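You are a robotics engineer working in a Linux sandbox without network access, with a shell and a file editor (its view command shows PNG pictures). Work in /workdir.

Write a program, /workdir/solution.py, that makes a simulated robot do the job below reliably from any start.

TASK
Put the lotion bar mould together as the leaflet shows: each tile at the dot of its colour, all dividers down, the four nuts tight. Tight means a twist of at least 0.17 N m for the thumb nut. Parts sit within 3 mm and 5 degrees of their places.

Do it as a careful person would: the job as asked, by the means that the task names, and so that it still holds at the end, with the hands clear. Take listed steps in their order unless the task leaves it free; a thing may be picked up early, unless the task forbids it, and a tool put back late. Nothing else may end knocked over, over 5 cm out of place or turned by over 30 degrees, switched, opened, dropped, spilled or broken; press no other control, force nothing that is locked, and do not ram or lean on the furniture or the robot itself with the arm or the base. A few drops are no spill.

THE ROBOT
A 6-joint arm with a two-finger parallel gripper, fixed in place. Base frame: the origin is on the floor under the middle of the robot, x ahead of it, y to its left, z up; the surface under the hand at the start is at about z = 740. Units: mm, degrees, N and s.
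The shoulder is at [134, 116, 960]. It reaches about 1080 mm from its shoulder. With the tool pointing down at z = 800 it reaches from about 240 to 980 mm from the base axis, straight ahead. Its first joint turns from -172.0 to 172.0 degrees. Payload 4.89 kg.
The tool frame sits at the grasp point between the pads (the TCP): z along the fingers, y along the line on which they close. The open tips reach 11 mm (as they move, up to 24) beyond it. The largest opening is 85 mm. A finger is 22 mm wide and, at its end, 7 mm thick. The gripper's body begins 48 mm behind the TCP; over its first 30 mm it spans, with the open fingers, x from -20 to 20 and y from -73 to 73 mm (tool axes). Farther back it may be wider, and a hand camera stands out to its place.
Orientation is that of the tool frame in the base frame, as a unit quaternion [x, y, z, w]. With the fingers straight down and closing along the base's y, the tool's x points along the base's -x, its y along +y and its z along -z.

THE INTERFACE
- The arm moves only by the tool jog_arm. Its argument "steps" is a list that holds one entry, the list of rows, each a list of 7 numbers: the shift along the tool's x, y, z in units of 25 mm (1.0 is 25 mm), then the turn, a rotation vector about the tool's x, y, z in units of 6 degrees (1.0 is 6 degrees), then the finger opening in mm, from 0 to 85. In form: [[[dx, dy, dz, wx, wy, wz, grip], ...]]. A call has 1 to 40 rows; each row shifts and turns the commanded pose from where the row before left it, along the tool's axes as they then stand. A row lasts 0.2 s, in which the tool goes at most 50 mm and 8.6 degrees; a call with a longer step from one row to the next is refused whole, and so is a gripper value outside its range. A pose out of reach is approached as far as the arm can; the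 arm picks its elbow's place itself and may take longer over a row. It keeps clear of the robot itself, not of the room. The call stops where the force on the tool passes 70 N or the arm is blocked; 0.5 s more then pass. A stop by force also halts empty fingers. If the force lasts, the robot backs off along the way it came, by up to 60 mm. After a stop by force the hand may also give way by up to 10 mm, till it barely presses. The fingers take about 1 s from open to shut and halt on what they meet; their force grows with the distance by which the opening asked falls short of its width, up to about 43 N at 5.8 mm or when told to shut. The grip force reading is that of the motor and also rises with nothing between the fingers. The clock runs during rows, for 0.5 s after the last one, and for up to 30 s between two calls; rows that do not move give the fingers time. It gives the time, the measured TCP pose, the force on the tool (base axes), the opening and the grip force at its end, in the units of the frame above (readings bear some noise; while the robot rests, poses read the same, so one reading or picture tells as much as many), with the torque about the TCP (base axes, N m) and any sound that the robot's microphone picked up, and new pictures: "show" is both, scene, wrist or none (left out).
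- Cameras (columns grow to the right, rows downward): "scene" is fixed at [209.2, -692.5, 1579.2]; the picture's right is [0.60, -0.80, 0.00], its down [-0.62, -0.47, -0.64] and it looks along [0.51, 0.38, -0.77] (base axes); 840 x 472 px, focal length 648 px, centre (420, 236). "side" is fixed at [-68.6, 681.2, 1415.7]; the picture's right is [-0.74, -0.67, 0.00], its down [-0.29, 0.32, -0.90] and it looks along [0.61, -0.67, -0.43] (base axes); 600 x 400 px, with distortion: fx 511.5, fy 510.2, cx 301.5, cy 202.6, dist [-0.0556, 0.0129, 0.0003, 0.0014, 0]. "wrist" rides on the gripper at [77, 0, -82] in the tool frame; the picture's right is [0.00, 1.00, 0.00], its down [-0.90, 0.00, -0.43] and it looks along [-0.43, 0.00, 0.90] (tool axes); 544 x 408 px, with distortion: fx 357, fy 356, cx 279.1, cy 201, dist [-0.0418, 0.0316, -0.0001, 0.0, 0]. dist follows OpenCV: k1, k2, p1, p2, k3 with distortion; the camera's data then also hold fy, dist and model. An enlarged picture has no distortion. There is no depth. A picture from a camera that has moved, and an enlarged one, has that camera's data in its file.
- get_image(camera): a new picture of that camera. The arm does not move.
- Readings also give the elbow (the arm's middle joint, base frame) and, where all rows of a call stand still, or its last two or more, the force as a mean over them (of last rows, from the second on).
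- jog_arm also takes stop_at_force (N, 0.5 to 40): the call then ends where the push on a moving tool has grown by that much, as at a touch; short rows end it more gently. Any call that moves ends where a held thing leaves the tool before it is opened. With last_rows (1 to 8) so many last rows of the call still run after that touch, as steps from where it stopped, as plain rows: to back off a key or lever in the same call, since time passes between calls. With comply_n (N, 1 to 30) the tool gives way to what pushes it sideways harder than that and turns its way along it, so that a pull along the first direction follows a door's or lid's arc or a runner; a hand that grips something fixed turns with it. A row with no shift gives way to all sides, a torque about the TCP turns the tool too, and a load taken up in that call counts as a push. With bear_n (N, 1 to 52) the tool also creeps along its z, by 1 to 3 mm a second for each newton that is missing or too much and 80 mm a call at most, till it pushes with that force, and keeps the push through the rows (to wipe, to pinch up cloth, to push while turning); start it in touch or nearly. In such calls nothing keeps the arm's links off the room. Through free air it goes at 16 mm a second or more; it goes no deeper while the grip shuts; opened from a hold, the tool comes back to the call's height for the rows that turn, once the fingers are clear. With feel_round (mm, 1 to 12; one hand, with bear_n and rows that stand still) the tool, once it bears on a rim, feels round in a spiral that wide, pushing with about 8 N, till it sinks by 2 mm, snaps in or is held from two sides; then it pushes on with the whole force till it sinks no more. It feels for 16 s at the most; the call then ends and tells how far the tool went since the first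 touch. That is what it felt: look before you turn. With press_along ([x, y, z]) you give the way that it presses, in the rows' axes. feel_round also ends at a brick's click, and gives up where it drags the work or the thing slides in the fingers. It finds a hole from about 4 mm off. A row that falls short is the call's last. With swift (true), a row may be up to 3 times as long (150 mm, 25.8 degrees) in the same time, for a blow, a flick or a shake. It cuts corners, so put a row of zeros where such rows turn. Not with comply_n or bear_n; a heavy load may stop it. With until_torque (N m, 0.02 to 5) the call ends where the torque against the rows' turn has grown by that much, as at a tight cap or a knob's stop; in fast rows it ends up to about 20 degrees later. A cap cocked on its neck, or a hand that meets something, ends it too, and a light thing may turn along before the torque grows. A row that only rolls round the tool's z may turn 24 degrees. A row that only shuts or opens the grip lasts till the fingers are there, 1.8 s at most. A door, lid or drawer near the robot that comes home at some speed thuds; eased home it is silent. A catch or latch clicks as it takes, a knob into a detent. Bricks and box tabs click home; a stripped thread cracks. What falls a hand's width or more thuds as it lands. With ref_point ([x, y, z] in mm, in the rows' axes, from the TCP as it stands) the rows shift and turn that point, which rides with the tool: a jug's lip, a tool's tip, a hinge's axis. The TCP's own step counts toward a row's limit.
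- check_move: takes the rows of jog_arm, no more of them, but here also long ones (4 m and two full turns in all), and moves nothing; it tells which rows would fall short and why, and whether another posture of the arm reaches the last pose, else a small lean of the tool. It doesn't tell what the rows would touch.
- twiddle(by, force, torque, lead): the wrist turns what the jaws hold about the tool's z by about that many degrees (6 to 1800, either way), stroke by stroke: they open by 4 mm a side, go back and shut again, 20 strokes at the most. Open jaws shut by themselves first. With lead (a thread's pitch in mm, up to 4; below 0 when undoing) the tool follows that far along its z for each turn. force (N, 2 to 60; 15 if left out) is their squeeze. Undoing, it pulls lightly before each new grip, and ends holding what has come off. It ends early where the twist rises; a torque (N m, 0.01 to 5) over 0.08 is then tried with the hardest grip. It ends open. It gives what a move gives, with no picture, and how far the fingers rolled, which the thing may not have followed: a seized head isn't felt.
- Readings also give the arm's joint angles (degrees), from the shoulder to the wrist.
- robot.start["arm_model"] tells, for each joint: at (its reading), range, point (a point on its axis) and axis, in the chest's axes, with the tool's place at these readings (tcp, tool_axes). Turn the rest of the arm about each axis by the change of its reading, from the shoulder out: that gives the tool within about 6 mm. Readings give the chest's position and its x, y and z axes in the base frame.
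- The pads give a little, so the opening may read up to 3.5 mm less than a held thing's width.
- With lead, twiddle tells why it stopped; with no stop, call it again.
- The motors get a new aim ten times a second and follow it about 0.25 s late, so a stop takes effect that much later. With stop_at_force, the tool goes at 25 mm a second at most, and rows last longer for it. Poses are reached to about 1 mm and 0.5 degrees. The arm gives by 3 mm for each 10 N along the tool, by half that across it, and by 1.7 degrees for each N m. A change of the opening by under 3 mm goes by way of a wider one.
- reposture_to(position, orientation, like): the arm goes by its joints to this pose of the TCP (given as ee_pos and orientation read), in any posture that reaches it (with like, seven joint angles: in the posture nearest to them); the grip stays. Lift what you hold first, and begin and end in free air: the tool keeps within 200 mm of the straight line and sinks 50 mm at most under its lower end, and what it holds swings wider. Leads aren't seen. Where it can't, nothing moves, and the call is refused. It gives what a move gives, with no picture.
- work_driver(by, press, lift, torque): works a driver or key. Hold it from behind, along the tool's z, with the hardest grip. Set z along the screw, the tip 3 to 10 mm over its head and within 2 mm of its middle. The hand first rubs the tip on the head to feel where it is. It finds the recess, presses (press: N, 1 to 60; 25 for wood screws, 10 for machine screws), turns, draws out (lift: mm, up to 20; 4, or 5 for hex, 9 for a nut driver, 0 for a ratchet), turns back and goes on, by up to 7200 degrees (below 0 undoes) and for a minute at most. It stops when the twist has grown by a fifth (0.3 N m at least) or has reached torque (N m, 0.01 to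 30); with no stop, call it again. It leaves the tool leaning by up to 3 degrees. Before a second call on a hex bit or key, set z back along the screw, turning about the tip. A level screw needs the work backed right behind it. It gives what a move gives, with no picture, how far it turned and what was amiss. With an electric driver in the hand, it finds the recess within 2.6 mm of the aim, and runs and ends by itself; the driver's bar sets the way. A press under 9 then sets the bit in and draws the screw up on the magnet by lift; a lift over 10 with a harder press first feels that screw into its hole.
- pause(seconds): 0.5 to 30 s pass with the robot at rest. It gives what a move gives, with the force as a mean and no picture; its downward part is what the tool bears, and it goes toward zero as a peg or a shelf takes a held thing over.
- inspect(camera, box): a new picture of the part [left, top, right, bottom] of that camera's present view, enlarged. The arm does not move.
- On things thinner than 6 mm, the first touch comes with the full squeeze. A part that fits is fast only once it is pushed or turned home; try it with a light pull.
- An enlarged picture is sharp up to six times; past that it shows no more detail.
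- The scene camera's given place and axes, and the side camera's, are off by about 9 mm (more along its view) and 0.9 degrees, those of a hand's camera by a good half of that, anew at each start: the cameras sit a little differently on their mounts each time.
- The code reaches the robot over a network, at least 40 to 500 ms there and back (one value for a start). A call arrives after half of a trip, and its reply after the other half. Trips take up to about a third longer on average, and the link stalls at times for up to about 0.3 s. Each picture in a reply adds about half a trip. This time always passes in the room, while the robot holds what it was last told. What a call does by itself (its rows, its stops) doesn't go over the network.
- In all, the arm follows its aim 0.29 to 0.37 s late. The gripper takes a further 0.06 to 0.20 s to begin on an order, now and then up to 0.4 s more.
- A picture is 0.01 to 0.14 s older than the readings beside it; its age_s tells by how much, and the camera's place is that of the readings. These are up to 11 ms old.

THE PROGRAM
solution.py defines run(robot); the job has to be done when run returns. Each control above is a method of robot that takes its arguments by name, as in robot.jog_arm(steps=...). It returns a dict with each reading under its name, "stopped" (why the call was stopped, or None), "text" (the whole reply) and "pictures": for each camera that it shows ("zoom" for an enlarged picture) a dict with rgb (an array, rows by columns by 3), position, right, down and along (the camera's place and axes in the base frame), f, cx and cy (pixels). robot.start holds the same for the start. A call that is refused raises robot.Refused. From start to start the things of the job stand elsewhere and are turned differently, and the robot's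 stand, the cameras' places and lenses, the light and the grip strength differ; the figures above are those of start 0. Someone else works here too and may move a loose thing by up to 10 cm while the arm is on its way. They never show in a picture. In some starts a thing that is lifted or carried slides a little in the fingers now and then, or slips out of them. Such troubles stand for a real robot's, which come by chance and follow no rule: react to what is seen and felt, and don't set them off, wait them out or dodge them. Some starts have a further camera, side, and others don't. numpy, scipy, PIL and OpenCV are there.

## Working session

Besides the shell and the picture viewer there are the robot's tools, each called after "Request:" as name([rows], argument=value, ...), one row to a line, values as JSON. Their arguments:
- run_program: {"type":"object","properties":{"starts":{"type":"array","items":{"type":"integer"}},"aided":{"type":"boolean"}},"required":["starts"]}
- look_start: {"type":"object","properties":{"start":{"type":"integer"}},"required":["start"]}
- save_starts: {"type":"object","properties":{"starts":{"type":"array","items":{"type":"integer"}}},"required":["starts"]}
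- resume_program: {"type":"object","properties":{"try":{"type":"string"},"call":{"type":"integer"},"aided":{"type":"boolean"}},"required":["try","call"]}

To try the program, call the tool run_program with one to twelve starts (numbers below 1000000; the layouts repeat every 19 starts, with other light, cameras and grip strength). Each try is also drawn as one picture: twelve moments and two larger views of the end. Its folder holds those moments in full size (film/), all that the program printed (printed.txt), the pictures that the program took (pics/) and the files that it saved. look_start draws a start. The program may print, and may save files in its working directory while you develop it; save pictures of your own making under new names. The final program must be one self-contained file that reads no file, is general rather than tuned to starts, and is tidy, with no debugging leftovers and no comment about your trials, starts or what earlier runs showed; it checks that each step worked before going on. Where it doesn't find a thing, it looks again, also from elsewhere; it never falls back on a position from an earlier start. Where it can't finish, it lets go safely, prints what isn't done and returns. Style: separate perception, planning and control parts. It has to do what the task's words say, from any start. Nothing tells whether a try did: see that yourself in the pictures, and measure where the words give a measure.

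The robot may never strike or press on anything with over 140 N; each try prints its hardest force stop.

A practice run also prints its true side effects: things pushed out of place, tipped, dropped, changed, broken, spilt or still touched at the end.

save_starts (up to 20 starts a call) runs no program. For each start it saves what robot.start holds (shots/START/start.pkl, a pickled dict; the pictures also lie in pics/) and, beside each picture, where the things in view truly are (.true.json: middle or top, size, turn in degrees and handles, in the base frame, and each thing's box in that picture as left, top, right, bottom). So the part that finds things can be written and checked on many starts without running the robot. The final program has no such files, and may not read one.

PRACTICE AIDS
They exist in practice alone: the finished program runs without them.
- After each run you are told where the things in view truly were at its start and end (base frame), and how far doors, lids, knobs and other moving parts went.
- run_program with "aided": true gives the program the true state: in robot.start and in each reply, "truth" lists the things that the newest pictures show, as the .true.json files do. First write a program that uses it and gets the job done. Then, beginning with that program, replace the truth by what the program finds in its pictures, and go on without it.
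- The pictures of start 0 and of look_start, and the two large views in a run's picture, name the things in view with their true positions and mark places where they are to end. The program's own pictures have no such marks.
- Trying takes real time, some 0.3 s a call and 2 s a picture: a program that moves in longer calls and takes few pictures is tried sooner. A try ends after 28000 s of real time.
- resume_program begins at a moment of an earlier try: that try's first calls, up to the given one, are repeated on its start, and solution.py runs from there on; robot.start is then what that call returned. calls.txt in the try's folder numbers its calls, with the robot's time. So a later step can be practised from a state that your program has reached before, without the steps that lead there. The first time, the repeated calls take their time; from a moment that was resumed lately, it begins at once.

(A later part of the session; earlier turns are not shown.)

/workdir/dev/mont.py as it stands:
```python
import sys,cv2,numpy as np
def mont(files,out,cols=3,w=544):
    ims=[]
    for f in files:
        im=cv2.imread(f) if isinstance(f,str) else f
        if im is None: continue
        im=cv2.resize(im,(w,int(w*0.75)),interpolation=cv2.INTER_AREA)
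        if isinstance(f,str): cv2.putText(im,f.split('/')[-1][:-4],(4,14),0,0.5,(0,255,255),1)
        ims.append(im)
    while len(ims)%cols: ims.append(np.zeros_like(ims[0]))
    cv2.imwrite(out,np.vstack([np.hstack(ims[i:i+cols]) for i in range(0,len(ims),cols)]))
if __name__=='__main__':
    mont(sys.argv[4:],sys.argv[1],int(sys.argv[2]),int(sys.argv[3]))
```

```bash
cd /workdir/dev; cat src/c1_view.py src/c2_fit.py
```

```text
# ======================================================================================================
# Perception
# ======================================================================================================

class View:
    """An undistorted picture of the hand camera. `mount` is the camera's true pose on the tool."""

    def __init__(self, picture, mount=CAMERA, white=(1, 1, 1), opening=85.0):
        axes = np.column_stack([picture['right'], picture['down'], picture['along']])
        self.tool = pose(Rotation.from_matrix(axes).as_matrix(), picture['position']) @ inverse(CAMERA)
        self.focal = picture['f']
        self.centre = np.array([picture['cx'], picture['cy']]) - 0.5
        self.raw = np.asarray(picture['rgb'], np.float32) / 255
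        self.size = np.array(self.raw.shape[1::-1])
        self.opening = opening
        self.adjust(mount, white)

    def adjust(self, mount, white):
        self.camera = self.tool @ mount
        self.eye = self.camera[:3, 3]
        self.rgb = cv2.GaussianBlur(self.raw, (0, 0), 0.7) / np.float32(white)
        self.hue, self.saturation, self.value = cv2.split(cv2.cvtColor(self.rgb, cv2.COLOR_RGB2HSV))
        self.maps = {}

    def project(self, points, camera=None):
        camera = self.camera if camera is None else camera
        local = (points - camera[:3, 3]) @ camera[:3, :3]
        return local[..., :2] / np.maximum(local[..., 2:], 1.0) * self.focal + self.centre

    def rays(self, pixels):
        flat = (np.asarray(pixels, float) - self.centre) / self.focal
        return np.concatenate([flat, np.ones(flat.shape[:-1] + (1,))], -1) @ self.camera[:3, :3].T

    def on_level(self, pixels, height):
        rays = self.rays(pixels)
        return self.eye + rays * (height - self.eye[2]) / np.minimum(rays[..., 2:], -1e-3)

    def scale(self, point):
        """Pixels per mm at a point."""
        return self.focal / max(apply(inverse(self.camera), point)[2], 1.0)

    def contains(self, pixels, border=2):
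        return np.all((pixels >= border) & (pixels <= self.size - 1 - border), -1)

    def sample(self, image, pixels):
        grid = np.asarray(pixels, np.float32).reshape(-1, max(pixels.shape[-2], 1), 2)
        values = cv2.remap(image, grid, None, cv2.INTER_LINEAR, borderMode=cv2.BORDER_REPLICATE)
        return values.reshape(pixels.shape[:-1] + image.shape[2:])

    def likeness(self, colour):
        """How well each pixel fits a named colour, from 0 to 1."""
        if colour not in self.maps:
            self.maps[colour] = colour_likeness(colour, self.hue, self.saturation, self.value)
        return self.maps[colour]

    def mask(self, colour):
        return self.likeness(colour) > 0.5

    def fingers(self):
        return finger_solids(round(self.opening)), self.tool, 0.6

    def cover(self, solids, frame, grow=0):
        """The pixels that some solids take up, grown by so many pixels."""
        mask = np.zeros(self.raw.shape[:2], np.uint8)
        for solid in solids:
            corners = apply(frame, solid.corners)
            if apply(inverse(self.camera), corners)[:, 2].max() > 20:
                fill(mask, self.project(corners))
        return cv2.dilate(mask, np.ones((2 * grow + 1,) * 2)) > 0

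    def clear(self):
        """The pixels that the fingers leave free."""
        return ~self.cover(*self.fingers()[:2], grow=5)

    def sees(self, points):
        pixels = self.project(points)
        return self.contains(pixels) & (self.sample(self.clear.astype(np.float32), pixels) > 0.5)


def fill(image, pixels, value=1):
    """Paint the convex hull of some pixels."""
    cv2.fillConvexPoly(image, cv2.convexHull(np.int32(np.clip(pixels, -8000, 8000) * 16)), value, shift=4)


def ramp(values, zero, one):
    return np.clip((values - zero) / (one - zero), 0, 1)


def colour_likeness(colour, hue, saturation, value):
    """Soft colour classes for pictures whose cast has been taken out."""
    hue = wrap(hue - 60) + 60
    if colour == 'brown':
        terms = [ramp(hue, 29, 25), ramp(hue, 0, 8), ramp(saturation, 0.14, 0.24), ramp(value, 0.8, 0.6)]
        side = [ramp(hue, 34, 29), ramp(hue, 0, 8), ramp(saturation, 0.25, 0.35), ramp(value, 0.25, 0.18)]
        return np.maximum(np.min(terms, 0), np.min(side, 0))
    if colour == 'white':
        terms = [ramp(saturation, 0.26, 0.18), ramp(value, 0.25, 0.4),
                 np.max([ramp(np.abs(hue - 130), 50, 75), ramp(saturation, 0.04, 0.02), ramp(value, 0.72, 0.82)], 0)]
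    elif colour == 'shaded':
        terms = [ramp(saturation, 0.35, 0.29), ramp(value, 0.1, 0.16), ramp(hue, 10, 20), ramp(hue, 70, 55)]
    elif colour == 'wood':
        terms = [ramp(hue, 20, 25), ramp(hue, 42, 37), ramp(saturation, 0.3, 0.38), ramp(value, 0.12, 0.18)]
    elif colour == 'mat':
        terms = [ramp(np.abs(hue - 130), 70, 50), ramp(saturation, 0.02, 0.04), ramp(saturation, 0.26, 0.2)]
    elif colour == 'yellow':
        terms = [ramp(hue + 40 * (saturation - 0.5), 36, 41), ramp(hue, 75, 65), ramp(saturation, 0.35, 0.48),
                 ramp(value, 0.06, 0.12)]
        glare = [ramp(hue, 46, 52), ramp(hue, 85, 72), ramp(saturation, 0.06, 0.1), ramp(value, 0.82, 0.9)]
        return np.maximum(np.min(terms, 0), np.min(glare, 0))
    else:
        off = np.abs(wrap(hue - HUES[colour]))
        terms = [ramp(off, 30, 20), ramp(saturation, *((0.2, 0.3) if colour == 'green' else (0.14, 0.24))),
                 ramp(value, 0.04, 0.09)]
    return np.min(terms, 0)


def blobs(mask, least):
    """The pixel coordinates of each connected region with at least so many pixels."""
    _, labels, boxes, _ = cv2.connectedComponentsWithStats(np.uint8(mask), connectivity=4)
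    for number, (left, top, width, height, size) in enumerate(boxes):
        if number and size >= least:
            yield np.argwhere(labels[top:top + height, left:left + width] == number)[:, ::-1] + (left, top)


def find_dots(view, level):
    """Colour, pixel and place of every round spot that is as large as a dot of the mould."""
    spots = []
    for colour in HUES:
        for pixels in blobs(ndimage.binary_opening(view.mask(colour), iterations=1), 12):
            points = view.on_level(pixels, level)
            radii = 2 * np.sqrt(np.linalg.eigvalsh(np.cov(points[:, :2].T)))
            if radii[0] > 0.65 * DOT_RADIUS and radii[1] < 1.3 * DOT_RADIUS and view.contains(pixels).all():
                spots.append((colour, pixels.mean(0), points.mean(0)))
    return spots


def find_mould(view, level):
    """The mould's rough pose and its dots' colours, from five spots in an even row; None if not in view."""
    spots = find_dots(view, level)
    places = np.array([spot[2] for spot in spots])
    for first, last in itertools.permutations(places, 2):
        if abs(np.linalg.norm(last - first) / (4 * PITCH) - 1) > 0.08:
            continue
        gaps = np.linalg.norm(np.linspace(first, last, 5)[:, None] - places, axis=2)
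        colours = [spots[gap.argmin()][0] if gap.min() < 4 else None for gap in gaps]
        unseen = sorted(set(HUES) - set(colours))
        if len(unseen) > 1 or len(unseen) != colours.count(None):
            continue
        colours = [colour or unseen[0] for colour in colours]
        frame = shift(*(first + last) / 2) @ turn(Z, heading(last - first) - 90) @ shift(*-DOTS[2])
        inside, outside = (view.sample(view.saturation, view.project(apply(frame, DOTS + [offset, 0, 0])))
                           for offset in (22, -22))
        if np.median(inside) < np.median(outside):
            return frame, colours
    return None


def white_of(view, mould):
    """The camera's colour cast, read off the bare metal plate."""
    grid = np.array([[x, y, 0] for x in range(-45, 60, 8) for y in range(-90, 91, 12)])
    pixels = view.project(apply(mould, grid))
    colours = view.sample(view.raw, pixels[view.contains(pixels)])
    colours = colours[colours.max(1) < max(0.97, np.percentile(colours.max(1), 20) + 1e-3)]
    colours = colours[colours.sum(1) >= np.median(colours.sum(1))]
    return np.median(colours / colours.mean(1, keepdims=True), 0)


def dot_pixels(view, mould, colours):
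    """The middle of each dot to a fraction of a pixel, by its index, from the rim where its colour fades."""
    found = {}
    spots = find_dots(view, mould[2, 3])
    spokes = np.linspace(0, 2 * np.pi, 40, endpoint=False)
    spokes = np.column_stack([np.cos(spokes), np.sin(spokes), 0 * spokes])
    radii = np.linspace(DOT_RADIUS - 2, DOT_RADIUS + 1.6, 37)
    chroma = view.rgb - view.rgb.mean(2, keepdims=True)
    for index, (colour, expected) in enumerate(zip(colours, apply(mould, DOTS))):
        near = [place for name, _, place in spots if name == colour and np.linalg.norm(place - expected) < 30]
        if not near:
            continue
        middle = near[0]
        for _ in range(2):
            profiles = view.sample(chroma, view.project(middle + spokes[:, None] * radii[:, None]))
            slope = -np.gradient(profiles @ unit(profiles[:, :5].mean((0, 1))), axis=1)
            weight = np.maximum(slope - 0.5 * slope.max(1, keepdims=True), 0) + 1e-9
            rim = weight @ radii / weight.sum(1)
            circle = least_squares(lambda c: spokes[:, :2] @ c[:2] + c[2] - rim, [0, 0, DOT_RADIUS],
                                   loss='soft_l1', f_scale=0.1).x
            middle = middle + [circle[0], circle[1], 0]
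        found[index] = view.project(middle)
    return found


def calibrate(views, mould, colours):
    """Fit the camera's mount and the mould's pose to the dots. Returns both and the misfit in mm."""
    sightings = [(view, dot_pixels(view, mould, colours)) for view in views]
    sightings = [(view, list(dots), np.array(list(dots.values()))) for view, dots in sightings if len(dots) >= 3]
    if len(sightings) < 5:
        raise Trouble('the dots were seen too seldom to calibrate the hand camera')

    def poses(values):
        return CAMERA @ twist(values[:6]), mould @ shift(*values[6:9]) @ turn(Z, values[9])

    def misfit(values):
        mount, frame = poses(values)
        dots = apply(frame, DOTS)
        return np.concatenate([(view.project(dots[indices], view.tool @ mount) - pixels).ravel() / view.scale(dots[2])
                               for view, indices, pixels in sightings])

    fit = least_squares(misfit, least_squares(misfit, np.zeros(10)).x, loss='soft_l1', f_scale=0.15)
    return *poses(fit.x), np.sqrt(np.mean(fit.fun ** 2))


def visible_edges(view, shape, frame, screens):
    """Indices of the shape's edge points that show in a view, and which of them lie on its outline.

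    `screens` are pairs of solids and their pose that may stand in the way.
    """
    eye = apply(inverse(frame), view.eye)
    facing = np.einsum('nki,ni->nk', shape.normals, unit(eye - shape.points))
    outline = (facing > 0).sum(1) == 1
    shown = outline | (shape.sharp & (facing.min(1) > 0.08))
    shown &= view.contains(view.project(apply(frame, shape.points)), 4)
    indices = np.nonzero(shown)[0]
    for solid in shape.solids if len(shape.solids) > 1 else []:
        indices = indices[~solid.hides(shape.points[indices], eye, -0.05)]
    for solids, place, margin in screens:
        local, eye = apply(inverse(place) @ frame, shape.points), apply(inverse(place), view.eye)
        for solid in solids:
            indices = indices[~solid.hides(local[indices], eye, margin)]
    return indices, outline[indices]


def edge_offsets(view, shape, frame, indices, outline, colour, reach):
    """For each edge point: pixel, outward normal, pixels per mm, and offset and strength of the picture's edge."""
    points = apply(frame, shape.points[indices])
    pixels = view.project(points)
    tangents = unit(view.project(points + 0.1 * shape.tangents[indices] @ frame[:3, :3].T) - pixels)
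    normals = tangents[:, ::-1] * [1, -1]
    outward = view.project(points + 0.1 * shape.normals[indices].sum(1) @ frame[:3, :3].T) - pixels
    normals *= np.where(np.sum(outward * normals, 1) < 0, -1, 1)[:, None]
    scales = view.focal / apply(inverse(view.camera), points)[:, 2]
    sigma = np.maximum(reach * scales, 1.0)[:, None]
    steps = np.arange(-np.ceil(2.5 * sigma.max() + 3), np.ceil(2.5 * sigma.max() + 3.1), 0.5)
    lines = pixels[:, None] + steps[:, None] * normals[:, None]
    spread = np.clip(0.6 * scales, 1, 3)[:, None, None] * tangents[:, None]
    profiles = np.mean([view.sample(view.rgb, lines + k * spread) for k in (-1, -0.5, 0, 0.5, 1)], 0)
    slope = np.linalg.norm(np.gradient(profiles, 0.5, axis=1), axis=2)
    strength = np.tanh(slope / (0.06 * profiles.max(2) + 0.006))
    peak = (slope > np.roll(slope, 1, 1)) & (slope >= np.roll(slope, -1, 1))
    peak &= slope > 0.5 * ndimage.maximum_filter1d(slope, 13, axis=1)
    likeness = view.sample(view.likeness(colour), lines)
    inside, outside = np.roll(likeness, 5, 1), np.roll(likeness, -5, 1)
    fitting = (0.3 + inside) * np.where(outline[:, None], 1.3 - 0.8 * outside, 0.3 + outside)
    merit = peak * strength * fitting * np.exp(-0.5 * (steps / sigma) ** 2)
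    best, rows = merit[:, 1:-1].argmax(1) + 1, np.arange(len(points))
    before, at, after = (slope[rows, best + k] for k in (-1, 0, 1))
    offsets = steps[best] + 0.5 * np.clip(0.5 * (before - after) / np.minimum(before - 2 * at + after, -1e-9), -1, 1)
    return pixels, normals, scales, offsets, strength[rows, best] * (merit[rows, best] > 0.01)


def fit_edges(views, shape, colour, frame, slack, screens=(), reaches=(2.5, 1.5, 1.0, 0.6, 0.4, 0.3), axes=None):
    """Move a pose until the shape's edges lie on those of the pictures.

    `slack` is how far the pose is expected to be off, as a shift and a turn along `axes` (by default the base's).
    Returns the pose and the share of its visible edges that the pictures confirm.
    """
    pivot = pose(None if axes is None else axes[:3, :3], frame[:3, 3])
    rest, values, confirmed = inverse(pivot) @ frame, np.zeros(6), 0.0
    stiffness = 1 / np.square(np.maximum(slack, 1e-3))
    for reach in (*reaches, reaches[-1]):
        frame, blocks = pivot @ twist(values) @ rest, []
        for view in views:
            indices, outline = visible_edges(view, shape, frame, [view.fingers(), *screens])
            if len(indices) < 3:
                continue
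            pixels, normals, scales, offsets, strength = edge_offsets(view, shape, frame, indices, outline, colour, reach)
            moved = [view.project(apply(pivot @ twist(values + step) @ rest, shape.points[indices])) - pixels
                     for step in 0.01 * np.eye(6)]
            jacobian = np.einsum('kni,ni->nk', moved, normals) / 0.01 / scales[:, None]
            blocks.append((jacobian, offsets / scales, strength, np.hypot(0.15, 0.5 / scales)))
        if not blocks:
            return frame, 0.0
        jacobian, offsets, strength, noise = (np.concatenate(column) for column in zip(*blocks))
        step = np.zeros(6)
        for width in (1.5, 1.0, 0.7, 0.5, 0.5):
            misfit = offsets - jacobian @ step
            weights = 0.1 * strength / noise ** 2 / (1 + (misfit / np.maximum(width * reach, noise)) ** 2) ** 2
            step = np.linalg.solve(jacobian.T @ (jacobian * weights[:, None]) + np.diag(stiffness),
                                   jacobian.T @ (weights * offsets) - stiffness * values)
        values += step
        confirmed = np.mean(strength * np.exp(-0.5 * ((offsets - jacobian @ step) / (1.5 * noise)) ** 2))
    return pivot @ twist(values) @ rest, confirmed


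def fit_in_hand(view, part, expected, screens=()):
    """The pose of a held part in the tool's frame, and how sure that is. It can only slide and turn between the pads."""
    shape = part.kind.shape

    def fit(start, slack, reaches):
        frame, confirmed = fit_edges([view], shape, part.colour, view.tool @ start, slack, screens, reaches, view.tool)
        return inverse(view.tool) @ frame, confirmed

    firm = fit(expected, [1.0, 0.5, 0.4, 0.3, 0.8, 0.3], (1.5, 1.0, 0.6, 0.4, 0.3))
    starts = [expected]
    if firm[1] < 0.55:
        starts += [shift(x, 0, z) @ turn(Y, pitch) @ expected
                   for x, z, pitch in itertools.product((0, -5, 5), (0, 5, 10), (0, -12, 12))]
    slid = max((fit(start, [4, 0.5, 4, 0.5, 6, 0.5], (2.5, 1.5, 1.0, 0.6, 0.4, 0.3)) for start in starts),
               key=lambda result: result[1])
    for name, result in (('firm', firm), ('slid', slid)): log('  in hand', name, (result[0][:3, 3] - expected[:3, 3]).round(2), rotation_vector(result[0] @ inverse(expected)).round(2), round(result[1], 2)) #dbg
    strayed = abs(firm[0][0, 3] - expected[0, 3]) > 1.0
    return slid if slid[1] > firm[1] + (-0.03 if strayed else 0.1) else firm
```

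```bash
cd /workdir/dev; cat src/c3_table.py src/c4_scene.py; cat dbg.py lib.py
```

```text
class Table:
    """What a survey shows of the table: its outline, the mats on it and the leaflet that stands on it."""
    CELL = 4.0

    def __init__(self, views, mould):
        xs, ys = (np.arange(-reach, reach, self.CELL) for reach in (560, 760))
        self.cells = np.stack(np.broadcast_arrays(xs[:, None], ys, 0.0), -1) + [*mould[:2, 3], TABLE_HEIGHT]
        wood, white = (self.share(views, colour, 0) for colour in ('wood', 'white'))
        plate = PLATE.distance(apply(inverse(mould), self.cells + 4 * Z)) < 12
        mats = self.regions(ndimage.binary_closing(self.solid((self.share(views, 'mat', MAT_THICKNESS) > 0.5) & ~plate),
                                                   iterations=6), 15000)
        top = max(self.regions(self.solid(wood > 0.55), 0), key=len)
        self.outline = self.column(top, -1e4, 1e4)
        self.fences = self.fence(cv2.boxPoints(cv2.minAreaRect(np.float32(top))))
        inside = self.outline.distance(self.cells) < 0
        self.mats = [self.column(cv2.boxPoints(cv2.minAreaRect(np.float32(mat))), 0, MAT_THICKNESS)
                     for mat in mats if self.outline.distance(np.append(mat.mean(0), 0)) < -50]
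        for mat in self.mats:
            inside &= mat.distance(self.cells + 4 * Z) > 4
        sheets = self.regions(self.solid(inside & ~plate & (white > 0.3) & (wood < 0.2)), 10000)
        self.leaflets = [self.leaflet(sheet, mould[:2, 3]) for sheet in sheets]

    def share(self, views, colour, height):
        """For each cell, the share of the views of it that show a colour."""
        cells = self.cells + height * Z
        seen = np.array([view.sees(cells) for view in views])
        shown = np.array([view.sample(view.likeness(colour), view.project(cells)) for view in views])
        return (seen * shown).sum(0) / np.maximum(seen.sum(0), 1)

    @staticmethod
    def solid(mask):
        return ndimage.binary_opening(mask, np.ones((3, 3)))

    def regions(self, mask, area):
        return [self.cells[cells[:, 1], cells[:, 0], :2] for cells in blobs(mask, area / self.CELL ** 2)]

    @staticmethod
    def column(outline, low, high):
        outline = outline[ConvexHull(outline).vertices]
        return Solid([(x, y, TABLE_HEIGHT + z) for x, y in outline for z in (low, high)])

    def fence(self, corners):
        """Blocks for whatever stands beyond the table's edges, but for the edge that the robot is at."""
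        edges = sorted(zip(corners, np.roll(corners, 1, 0)), key=lambda edge: np.mean(edge, 0) @ corners.mean(0))
        blocks = []
        for first, second in edges[1:]:
            outward = 400 * unit((first + second) / 2 - corners.mean(0))
            blocks.append(self.column(np.array([first, second, first + outward, second + outward]), 0, 700))
        return blocks

    @staticmethod
    def leaflet(sheet, viewer):
        """An A3 sheet that leans back from the edge of its patch that is nearest to the viewer."""
        hull = ConvexHull(sheet)
        lengths = np.linalg.norm(np.diff(sheet[hull.simplices], axis=1)[:, 0], axis=1)
        facing = lengths * (hull.equations[:, :2] @ viewer + hull.equations[:, 2]).clip(0)
        frame = turn(Z, heading(-hull.equations[facing.argmax(), :2]))
        depth, side = (sheet @ frame[:2, :2]).T
        front = depth.min() - 2
        sides = np.percentile(side[depth < front + 25], (0, 100)) + (-5, 5)
        profile = ((front, 0), (front + 90, 285), (front + 115, 285), (front + 210, 0))
        return Solid(apply(frame, [(x, y, TABLE_HEIGHT + z) for x, z in profile for y in sides]))

    def level(self, points):
        """The height of the table or mat under each point."""
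        flat = np.asarray(points, float) * [1, 1, 0] + [0, 0, TABLE_HEIGHT + 1]
        on_mat = np.any([np.zeros(flat.shape[:-1], bool)] + [mat.distance(flat) < 0 for mat in self.mats], 0)
        return TABLE_HEIGHT + MAT_THICKNESS * on_mat

    def open_at(self, points):
        """Whether a part could lie at each point."""
        return np.all([self.outline.distance(points) < 5] + [sheet.distance(points) > 0 for sheet in self.leaflets], 0)


class Matcher:
    """Slides a shape's silhouettes over maps of colour evidence, for all places near a given one at once."""
    SIZE = 96

    def __init__(self, views, evidence, shape, near):
        self.shape, self.near, self.step = shape, near, shape.radius / 16
        across = np.linspace(-1, 1, 27) * (0.7 * shape.radius + 12)
        self.heights = np.arange(TABLE_HEIGHT + 2, TABLE_HEIGHT + shape.radius + 66, 3.0)
        self.places = np.stack(np.meshgrid(near[0] + across, near[1] + across, self.heights, indexing='ij'), -1)
        self.windows = []
        for view, image in zip(views, evidence):
            zoom = 1 / (self.step * view.scale(near))
            origin = view.project(near) * zoom - self.SIZE // 2
            warp = np.float32([[zoom, 0, -origin[0]], [0, zoom, -origin[1]]])
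            window = cv2.warpAffine(cv2.GaussianBlur(image, (0, 0), 0.4 / zoom), warp, (self.SIZE,) * 2)
            pixels = np.float32(view.project(self.places) * zoom - origin - 21).reshape(len(across), -1, 2)
            self.windows.append((view, zoom, cv2.dft(window), pixels))

    def scores(self, rotation):
        """The area of evidence under the silhouette, summed over the views, at each place."""
        total = 0
        for view, zoom, spectrum, pixels in self.windows:
            stamp, middle = np.zeros((129, 129), np.float32), view.project(self.near)
            for solid in self.shape.solids if len(self.shape.solids) < 3 else [self.shape.hull]:
                fill(stamp, 3 * zoom * (view.project(apply(rotation, solid.corners) + self.near) - middle) + 64)
            stamp = np.pad(cv2.resize(stamp, (43, 43), interpolation=cv2.INTER_AREA), (0, self.SIZE - 43))
            product = cv2.mulSpectrums(spectrum, cv2.dft(stamp), 0, conjB=True)
            sums = cv2.idft(product, flags=cv2.DFT_SCALE | cv2.DFT_REAL_OUTPUT)[:self.SIZE - 42, :self.SIZE - 42]
            total = total + cv2.remap(sums, pixels, None, cv2.INTER_LINEAR)
        return total.reshape(self.places.shape[:3]) * self.step ** 2

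    def best(self, rotations, levels, count):
        """The best few poses, with some liking for those that stand on the given levels."""
        found = []
        for rotation in rotations:
            bottoms = np.float32(self.heights + self.shape.bottom(rotation))
            liking = (1 - 0.012 * np.abs(bottoms - levels).clip(0, 15)) * (bottoms > TABLE_HEIGHT - 2)
            scores = self.scores(rotation) * liking
            index = np.unravel_index(scores.argmax(), scores.shape)
            found.append((scores[index], shift(*self.places[index]) @ rotation))
        return sorted(found, key=lambda entry: -entry[0])[:count]


def stamp_contrast(view, frame):
    """How much lighter the lightest parts of a tile's upper face are than its margin."""
    def lightness(xs, ys):
        points = apply(frame, [(x, y, 5.4) for x in xs for y in ys])
        return view.sample(view.rgb, view.project(points)).min(1)

    margin = np.median(lightness((-13, 13), range(-24, 25, 3)))
    return np.percentile(lightness(range(-8, 9), range(-18, 19)), 90) / max(margin, 0.01) - 1


def face_up(views, frame):
    """Of the two ways round that a tile's outline allows, the one with the stamp where the pictures show it."""
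    sides = [(angle(view.eye - frame[:3, 3], side[:3, 2]), number, view, side) for number, view in enumerate(views)
             for side in (frame, frame @ turn(Y, 180))]
    _, _, view, side = min(sides, key=lambda entry: entry[:2])
    log('  stamp', round(stamp_contrast(view, side), 2)) #dbg
    return side if stamp_contrast(view, side) > 0.08 else side @ turn(Y, 180)


class Scene:
    """What is known of the things on the table."""

    def __init__(self, table, mould, colours):
        self.table, self.mould, self.colours = table, mould, colours
        self.parts, self.racks = [], []

    def screens(self, part=None):
        """Whatever may hide a part."""
        others = [([other.kind.shape.hull], other.frame, 0.3) for other in self.parts if other is not part]
        return others + [(RACK, rack, 0.5) for rack in self.racks]

    def screens_near(self, frame, part=None, radius=130):
        return [screen for screen in self.screens(part)
                if screen[0][0].distance(apply(inverse(screen[1]), frame[:3, 3])) < radius]

    def on_plate(self, points):
        return PLATE.distance(apply(inverse(self.mould), points) * [1, 1, 0] - Z) < 0

    def level(self, points):
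        return np.where(self.on_plate(points), self.mould[2, 3], self.table.level(points))

    def evidence(self, view, colour, part=None):
        """From -1 to 1, whether each pixel belongs to a part of this colour other than those known already."""
        image = 2 * view.likeness(colour) - 1
        if colour == 'yellow':
            reach = int(24 * view.scale(view.on_level(view.centre, TABLE_HEIGHT))) | 1
            ringed = cv2.morphologyEx(np.uint8(image > 0), cv2.MORPH_CLOSE, np.ones((reach, reach)))
            image[(ringed > 0) & (view.value > 0.8) & (np.abs(view.hue - 60) < 20)] = 1
        known = ~view.clear | view.cover(self.table.leaflets, pose())
        for other in self.parts:
            if other is not part:
                known |= view.cover(other.kind.shape.solids, other.frame, 2 * (other.colour == colour))
        for rack in self.racks:
            known |= view.cover(RACK, rack) & (image < 0)
        if colour == 'white':
            image = np.maximum(image, 1.25 * view.likeness('shaded') - 1)
            known |= view.cover([PLATE, *FITTINGS], self.mould, 3) & (image > 0)
        elif colour in self.colours:
            known |= view.cover([DOT], self.mould @ shift(*DOTS[self.colours.index(colour)]), 2)
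        return np.where(known, 0, image).astype(np.float32)

    @staticmethod
    def support(views, evidence, shape, frame):
        """The area of evidence under a shape's silhouettes, the area that could be judged, and the whole area."""
        total = np.zeros(3)
        for view, image in zip(views, evidence):
            values = image[view.cover(shape.solids, frame)]
            whole = cv2.contourArea(cv2.convexHull(np.float32(view.project(apply(frame, shape.corners)))))
            total += np.array([values.sum(), np.count_nonzero(values), whole]) / view.scale(frame[:3, 3]) ** 2
        return total

    def recognise(self, views, colour, near, part=None, thorough=False):
        """The part of this colour that best explains the pictures near a place, and how sure that is."""
        views = [view for view in views if view.contains(view.project(near), -20)]
        evidence = [self.evidence(view, colour, part) for view in views]
        guesses = []
        for kind in COLOURS[colour] if views else []:
            matcher = Matcher(views, evidence, kind.shape, near)
            levels = np.float32(self.level(matcher.places[:, :, :1]))
            groups = kind.orientations + ([[pose(turned) for turned in Rotation.random(600, 0).as_matrix()]] if thorough else [])
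            for number, rotations in enumerate(groups):
                count = 8 if number == len(kind.orientations) else 2
                guesses += [(score, kind, frame) for score, frame in matcher.best(rotations, levels, count)]
        most = max([score for score, _, _ in guesses], default=0)
        best, screens = (None, 0.0), self.screens_near(shift(*near), part)
        for score, kind, frame in guesses:
            if score <= 0.6 * most:
                continue
            tilt = 8 if thorough else 2.5
            reaches = (max(2.5, kind.shape.radius / 20), 2.5, 1.5, 1.0, 0.6, 0.4)
            racked = [(RACK, frame, 0.5)] if kind is DIVIDER and frame[2, 2] > 0.95 else []
            frame, confirmed = fit_edges(views, kind.shape, colour, frame, [8, 8, 4, tilt, tilt, 8], screens + racked, reaches)
            if kind is TILE and not thorough:
                frame, confirmed = fit_edges(views, kind.shape, colour, frame, [4, 4, 5, 10, 10, 3], screens)
            area, judged, _ = self.support(views, evidence, kind.shape, frame)
            sureness = confirmed * np.clip(area / most, 0, 1) * np.clip(0.3 + area / max(judged, 1), 0, 1)
            sureness *= 0.9 ** bool(kind.rest_of(frame)[1] and kind is not TILE)
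            if sureness > best[1]:
                best = Part(kind, colour, self.settled(kind, face_up(views, frame) if kind is TILE else frame)), sureness
        return best

    def settled(self, kind, frame):
        """A pose laid exactly on the table or mat, if it is nearly so."""
        tilt, _, up = kind.rest_of(frame)
        level = self.level(apply(frame, 0.7 * kind.shape.corners)).max()
        if np.radians(tilt) * kind.shape.radius > 1.5 and tilt > 0.8 or abs(kind.shape.bottom(frame) - level) > 2.5:
            return frame
        return rest_on(kind.shape, swing(frame[:3, :3] @ up, Z) @ pose(frame[:3, :3]), *frame[:2, 3], level)

    def loose(self, kind=None, colour=None):
        return [part for part in self.parts if not part.seated and kind in (None, part.kind) and colour in (None, part.colour)]

    def note_rack(self, part):
        """A divider that stands upright on a mat stands in a rack, which stays there."""
        if part.kind is DIVIDER and part.frame[2, 2] > 0.98 and self.table.level(part.place) > TABLE_HEIGHT:
            self.racks = [rack for rack in self.racks if np.linalg.norm(rack[:3, 3] - part.place) > 25] + [part.frame]

    def still_there(self, views, part):
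        """Whether the pictures show a part where it is thought to be; None if they cannot tell."""
        evidence = [self.evidence(view, part.colour, part) for view in views]
        area, judged, whole = self.support(views, evidence, part.kind.shape, part.frame)
        return None if judged < 0.4 * whole / len(views) else area > 0.35 * judged

    def strays(self, views, colour):
        """The place of every patch of a colour that no known part explains, the best seen first."""
        patches = []
        for view in views:
            width = int(np.clip((8 if colour == 'brown' else 2.5) * view.scale(view.on_level(view.centre, TABLE_HEIGHT)), 2, 12))
            mask = cv2.morphologyEx(np.uint8(self.evidence(view, colour) > 0.3), cv2.MORPH_OPEN, np.ones((width, width)))
            for pixels in blobs(mask, 40):
                place = view.on_level(pixels.mean(0), TABLE_HEIGHT + 25)
                area = len(pixels) / view.scale(place) ** 2
                if (500 if colour == 'brown' else 130) < area < 16000 and self.table.open_at(place):
                    cut = not view.contains(pixels, 4).all()
                    patches.append((angle(view.eye - place, Z) + 40 * cut, place))
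        return [place for _, place in sorted(patches, key=lambda patch: patch[0])]

    def update(self, views):
        """Forget the loose parts that have gone from their places, and take up those that show anew."""
        self.parts = [part for part in self.parts if part.seated or self.still_there(views, part) is not False]
        for colour in COLOURS:
            barren = []
            for _ in range(12):
                places = [place for place in self.strays(views, colour)
                          if all(np.linalg.norm(place - other) > 20 for other in barren)]
                if not places:
                    break
                part, sureness = self.recognise(views, colour, places[0])
                log('found', colour, places[0].round(), part and (part.kind.name, part.place.round()), round(sureness, 2)) #dbg
                if sureness > 0.25 and self.table.open_at(part.place):
                    self.parts.append(part)
                    self.note_rack(part)
                else:
                    barren.append(places[0])

    def review(self, views, target):
        """Measure a part and its neighbours anew in close views. Returns whether the part was found again."""
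        near = target.place
        for part in sorted(self.loose(), key=lambda part: part is target):
            corners = apply(part.frame, part.kind.shape.corners)
            whole = all(view.contains(view.project(corners)).all() for view in views)
            if part is not target and not (whole and np.linalg.norm(part.place - near) < 70 + part.kind.shape.radius):
                continue
            found, sureness = self.recognise(views, part.colour, part.place, part)
            if part is target and sureness < 0.45:
                found, sureness = max((found, sureness), self.recognise(views, part.colour, near, part, True),
                                      key=lambda result: result[1])
            log('  review', part is target, part.colour, part.place.round(1), found and (found.kind.name, found.place.round(1), np.round(found.kind.rest_of(found.frame)[:2], 1)), round(sureness, 2)) #dbg
            if sureness > 0.3 and found.kind is part.kind:
                part.frame = found.frame
                self.note_rack(part)
            elif part is target:
                self.parts.remove(part)
        self.update(views)
        return target in self.parts and np.linalg.norm(target.place - near) < 25

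    def track(self, views):
        """Correct the mould's pose by its dots. Returns False if they are not where they ought to show."""
        pairs, missed = [], 0
        for view in views:
            found, screens = dot_pixels(view, self.mould, self.colours), [view.fingers(), *self.screens()]
            for index, dot in enumerate(DOTS):
                rim = apply(self.mould, DOT.corners + dot + 0.3 * Z)
                if not view.contains(view.project(rim)).all() or any(
                        solid.hides(apply(inverse(frame), rim), apply(inverse(frame), view.eye), margin).any()
                        for solids, frame, margin in screens for solid in solids):
                    continue
                missed += index not in found
                if index in found:
                    pairs.append((dot, apply(inverse(self.mould), view.on_level(found[index], self.mould[2, 3]))))
        if not pairs:
            log('  track none', missed) #dbg
            return missed < 3
        model, seen = np.moveaxis(pairs, 1, 0)
        yaw = -np.degrees(np.polyfit(model[:, 1], seen[:, 0], 1)[0]) if np.ptp(model[:, 1]) > 2.5 * PITCH else 0
        rotation = turn(Z, yaw * (abs(yaw) > 0.5 or len(pairs) > 7))
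        offset = np.median(seen - apply(rotation, model), 0)
        log('  track', len(pairs), missed, offset[:2].round(2), round(yaw, 2), np.ptp(seen - model, axis=0)[:2].round(2)) #dbg
        if len(pairs) > 1 or np.linalg.norm(offset) < 1:
            self.move_mould(self.mould @ shift(*offset) @ rotation)
        return True

    def move_mould(self, frame):
        for part in self.parts:
            part.frame = frame @ inverse(self.mould) @ part.frame if part.seated else part.frame
        self.mould = frame


import json, pickle, time, traceback
np.set_printoptions(precision=2, suppress=True, linewidth=250, legacy='1.25')
_N = [0]
def log(*a):
    with open('log.txt', 'a') as f: print(*a, file=f)
def keep(picture, scout):
    _N[0] += 1; name = 'p%03d' % _N[0]
    cv2.imwrite(name + '.png', np.ascontiguousarray(picture['rgb'][:, :, ::-1]))
    d = {k: (v.tolist() if hasattr(v, 'tolist') else v) for k, v in picture.items() if k != 'rgb'}
    s = scout.scene
    d.update(w=scout.arm.width, mount=scout.mount.tolist(), white=list(map(float, scout.white)))
    if s: d.update(mould=s.mould.tolist(), colours=s.colours, racks=[r.tolist() for r in s.racks], parts=[(p.kind.name, p.colour, p.frame.tolist(), bool(p.seated)) for p in s.parts])
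    json.dump(d, open(name + '.json', 'w')); log('   ', name, 'bias', scout.arm.bias.round(2))
_run = run
def run(robot):
    t = time.time()
    try: _run(robot)
    except Exception: log(traceback.format_exc()); print(traceback.format_exc()[-700:])
    log('wall time', round(time.time() - t), 'cpu', round(time.process_time()))
import glob, json, os, sys, pickle
_src=''.join(open(f).read() for f in sorted(glob.glob('/workdir/dev/src/*.py')))
open('/tmp/lib_src.py','w').write(_src)
exec(compile(_src,'/tmp/lib_src.py','exec'))
np.set_printoptions(precision=2,suppress=True,linewidth=170)
def pic(path):
    j=json.load(open(path+'.json')); j['rgb']=cv2.imread(path+'.png')[:,:,::-1].copy(); return j
SURVEYS=sorted(glob.glob('/workdir/runs/00[67]_start*/'),key=lambda d:int(d.split('start')[1][:-1]))
from mont import mont
def overlay(view,items,reach=0.4,up=2,crop=None,gam=0.7):
    im=(255*np.clip(view.rgb[:,:,::-1],0,1)**gam).astype(np.uint8); im=cv2.resize(im,None,fx=up,fy=up,interpolation=cv2.INTER_CUBIC)
    allp=[]
    for it in items:
        shape,colour,frame=it[:3]; scr=list(it[3]) if len(it)>3 else []
        idx,out=visible_edges(view,shape,frame,[view.fingers()]+scr)
        if len(idx)<3: continue
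        px,n,sc,off,st=edge_offsets(view,shape,frame,idx,out,colour,reach); allp.append(px)
        for p,nn,s,o,w in zip(px,n,sc,off,st):
            q=((p+0.5)*up-0.5); ok=w>0.3 and abs(o)<np.hypot(0.15*s,0.5)*2
            cv2.circle(im,tuple((q*16).astype(int)),16,(0,255,0) if ok else (0,0,255),-1,cv2.LINE_AA,4)
    if crop and allp:
        P=np.vstack(allp)*up; c=(P.min(0)+P.max(0))/2; h=max((np.ptp(P,axis=0)/[4,3]).max()*0.5*crop,20)
        im=cv2.getRectSubPix(im,(int(8*h),int(6*h)),tuple(map(float,c)))
    return im
def label(im,t,w=500):
    im=cv2.resize(im,(w,int(w*.75)),interpolation=cv2.INTER_AREA); cv2.putText(im,t,(3,14),0,0.45,(0,255,255),1); return im
```

```bash
cd /workdir/runs; for s in 43 52 46 53 55; do echo "=== $s"; grep -nE '^(\S+ )?(==|!!)|left|check' 015_start$s/log.txt | cut -c1-130 | awk '/divider/{f=1} f' | head -45; done
```

```text
=== 43
427:== divider 1 0
454:  left 3.23 [ 0.28 -1.01]
457:  left 3.33 [-1.92 -1.31]
460:  left 3.03 [-1.52 -1.41]
470:  left 3.56 [-0.45 -0.63]
473:  left 2.96 [-0.85 -1.13]
476:  left 2.86 [-0.75 -1.03]
486:  left 2.74 [-0.32 -0.62]
489:  left 2.44 [-2.22 -0.22]
492:  left 2.24 [-1.82 -0.22]
494:!! it does not go in
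504:== divider 1 1
536:  left -0.77 [-0.81  0.42]
544:  check divider 1 [-0.15 -0.32  0.31] [-0.98  0.    0.15] 0.92
545:== divider 2 0
580:  left -0.22 [ 0.35 -0.37]
588:  check divider 2 [ 0.86 -0.63 -0.09] [-0.43 -0.06 -0.11] 0.87
589:== divider 3 0
616:  left -0.01 [-0.15 -1.04]
624:  check divider 3 [ 0.26 -0.75  0.24] [-0.3   0.21 -0.36] 0.93
625:== divider 4 0
651:  left -0.3 [1.02 0.32]
659:  check divider 4 [1.35 0.33 0.09] [-0.09  0.12 -0.61] 0.9
660:== divider 5 0
686:  left 2.71 [-0.6  -0.85]
689:  left 2.61 [-1.3   0.85]
692:  left 2.41 [-0.7   0.35]
702:  left 2.13 [-0.26  0.24]
705:  left 2.13 [ 0.44 -1.86]
708:  left 2.03 [ 0.74 -1.86]
720:  left 1.72 [-0.05 -0.71]
728:  check divider 5 [ 0.58 -0.57  0.22] [-0.12 -0.12 -0.5 ] 0.91
729:== divider 6 0
735:!! there is no room to look at a part
737:== divider 6 1
738:!! there is no room to look at a part
740:== divider 6 2
741:!! there is no room to look at a part
743:== divider 6 3
744:!! there is no room to look at a part
746:== divider 6 4
747:!! there is no room to look at a part
749:== divider 6 5
750:!! there is no room to look at a part
752:== divider 6 6
=== 52
383:== divider 1 0
408:  left -0.4 [0.19 0.44]
416:  check divider 1 [0.75 0.1  0.37] [-0.14 -0.37 -0.8 ] 0.93
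417:== divider 2 0
442:  left -0.04 [-0.16  0.04]
450:  check divider 2 [-0.   -0.09  0.53] [-0.14 -0.44 -0.84] 0.92
451:== divider 3 0
478:  left 7.56 [-0.79 -0.06]
481:  left 6.26 [-2.89 -2.26]
484:  left 6.26 [-2.59 -2.16]
494:  left 6.82 [-0.45 -0.3 ]
497:  left 5.72 [-3.85 -0.1 ]
500:  left 5.82 [-3.35  0.2 ]
510:  left 6.74 [-0.62  0.22]
513:  left 6.24 [-3.92 -1.48]
516:  left 6.14 [-3.62 -1.48]
518:!! it does not go in
527:== divider 3 1
559:  left -0.46 [-0.09  0.33]
567:  check divider 3 [-0.38 -0.2   0.43] [-0.01 -0.13 -0.33] 0.89
568:== divider 4 0
583:    jog 28 [ 675.  -231.1  845.8] err [ 100.7 -357.2   19.1] 4.8 F [0.1, 0.4, -1.4] w 0.0 t 919.9  stopped in row 7: the held 
584:!! a move ended early: stopped in row 7: the held thing left the tool; the commanded pose is now the measured one
591:== divider 4 1
616:  left 7.18 [-1.07 -0.24]
619:  left 4.88 [-2.57  1.46]
622:  left 4.78 [-2.77  1.46]
632:  left 7.34 [-0.86  0.35]
635:  left 5.34 [-2.16 -1.15]
638:  left 5.14 [-2.56 -1.35]
648:  left 6.45 [-1.56  0.76]
651:  left 5.25 [-3.26  1.46]
654:  left 5.15 [-3.16  1.36]
656:!! it does not go in
666:== divider 4 2
701:!! there is no way to take hold of it
703:== divider 4 3
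736:  left 0.1 [-0.21 -0.19]
744:  check divider 4 [-0.37  0.39  0.6 ] [ 0.01 -0.09 -0.04] 0.88
745:== divider 5 0
752:!! there is no way to take hold of it
754:== divider 5 1
761:!! there is no way to take hold of it
763:== divider 5 2
770:!! there is no way to take hold of it
=== 46
408:== divider 1 0
434:  left -0.06 [ 0.1  -0.22]
442:  check divider 1 [0.56 0.81 0.57] [-0.27 -0.24 -0.06] 0.91
443:== divider 2 0
468:  left 33.16 [-0.33  0.12]
471:  left 26.86 [-2.03  0.32]
474:  left 24.96 [-2.73  0.32]
484:  left 28.95 [-0.33  0.29]
487:  left 26.85 [-4.03 -0.71]
490:  left 24.85 [-4.23  0.39]
500:  left 26.35 [0.45 0.17]
503:  left 23.15 [-5.15 -0.43]
506:  left 22.85 [-5.15 -0.63]
508:!! it does not go in
518:== divider 2 1
550:  left 2.05 [-1.17 -0.2 ]
559:  check divider 2 [0.89 0.57 0.41] [-0.05 -0.05 -0.53] 0.9
560:== divider 3 0
588:  left 0.2 [0.28 0.24]
596:  check divider 3 [0.12 0.46 0.49] [ 0.14 -0.04 -0.51] 0.91
597:== divider 4 0
621:  left 0.39 [0.16 0.13]
629:  check divider 4 [0.06 0.43 0.44] [ 0.24 -0.   -0.86] 0.91
630:== divider 5 0
654:  left -0.14 [ 0.24 -0.21]
662:  check divider 5 [0.52 0.32 0.82] [-0.12  0.18 -0.46] 0.8
663:== divider 6 0
760:!! no white divider was found
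762:== divider 6 1
854:!! no white divider was found
856:== divider 6 2
946:!! no white divider was found
948:== divider 6 3
1046:!! no white divider was found
1048:== divider 6 4
1134:!! no white divider was found
1136:== divider 6 5
1224:!! no white divider was found
1226:== divider 6 6
1323:!! no white divider was found
=== 53
437:== divider 1 0
463:  left 0.33 [-0.43 -0.1 ]
471:  check divider 1 [-0.16 -0.03  0.43] [-0.01 -0.01  0.27] 0.85
472:== divider 2 0
498:  left 33.74 [ 0.26 -0.4 ]
501:  left 33.14 [ 1.86 -1.3 ]
504:  left 33.04 [ 1.86 -1.2 ]
514:  left 33.38 [-0.45  0.14]
517:  left 32.48 [0.35 2.44]
520:  left 32.08 [-0.05  2.34]
530:  left 32.59 [0.27 0.48]
533:  left 31.69 [-0.23 -2.22]
536:  left 31.29 [-1.33 -2.12]
538:!! it does not go in
549:== divider 2 1
583:  left -0.01 [-0.23 -0.4 ]
591:  check divider 2 [-0.05  0.13  0.39] [ 0.26 -0.16 -0.56] 0.92
592:== divider 3 0
609:    jog 24 [ 633.7 -216.1  846.2] err [ 104.  -253.9   20.7] 2.0 F [0.0, 0.7, 1.0] w 0.0 t 854.0  stopped in row 8: the held t
610:!! a move ended early: stopped in row 8: the held thing left the tool; the commanded pose is now the measured one
618:== divider 3 1
643:  left 0.32 [0.7  0.03]
651:  check divider 3 [ 1.22 -0.04 -0.01] [-0.2  -0.42 -0.34] 0.89
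652:== divider 4 0
677:  left 0.08 [ 0.58 -0.46]
685:  check divider 4 [0.89 0.21 0.14] [-0.02  0.04 -0.5 ] 0.91
686:== divider 5 0
711:  left 0.02 [-0.02 -0.01]
719:  check divider 5 [-0.24  0.77  0.47] [-0.35 -0.14 -0.57] 0.92
720:== divider 6 0
817:!! no white divider was found
819:== divider 6 1
913:!! no white divider was found
915:== divider 6 2
1019:!! no white divider was found
1021:== divider 6 3
1124:!! no white divider was found
1126:== divider 6 4
1227:!! no white divider was found
1229:== divider 6 5
1331:!! no white divider was found
1333:== divider 6 6
1437:!! no white divider was found
=== 55
340:== divider 1 0
368:  left -0.11 [-0.04 -0.27]
376:  check divider 1 [-0.35 -0.03  0.06] [-0.09 -0.46 -0.96] 0.89
377:== divider 2 0
403:  left 1.85 [-1.48 -0.58]
411:  check divider 2 [ 0.9  -1.44 -0.36] [-0.88 -0.34 -0.54] 0.85
412:== divider 3 0
438:  left -0.27 [-0.68 -0.09]
446:  check divider 3 [-0.42 -0.27  0.37] [ 0.01 -0.38 -0.64] 0.83
447:== divider 4 0
473:  left 0.08 [0.33 0.04]
481:  check divider 4 [0.76 0.12 0.28] [ 0.12 -0.43 -0.47] 0.89
482:== divider 5 0
510:  left 6.79 [-0.74  0.29]
513:  left 5.99 [-0.34  0.99]
516:  left 5.99 [-0.34  0.99]
526:  left 33.37 [0.28 0.33]
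529:  left 32.17 [ 1.08 -2.17]
532:  left 31.97 [ 1.08 -2.47]
543:  left 32.53 [-0.4   0.02]
546:  left 30.73 [-0.5   1.42]
549:  left 30.23 [-0.6   1.42]
551:!! it does not go in
562:== divider 5 1
595:  left -0.36 [-0.69 -0.66]
603:  check divider 5 [-0.95 -0.08 -0.01] [ 0.24  0.09 -0.54] 0.85
604:== divider 6 0
691:!! no white divider was found
693:== divider 6 1
786:!! no white divider was found
788:== divider 6 2
882:!! no white divider was found
884:== divider 6 3
979:!! no white divider was found
981:== divider 6 4
1075:!! no white divider was found
1077:== divider 6 5
1168:!! no white divider was found
1170:== divider 6 6
1261:!! no white divider was found
```

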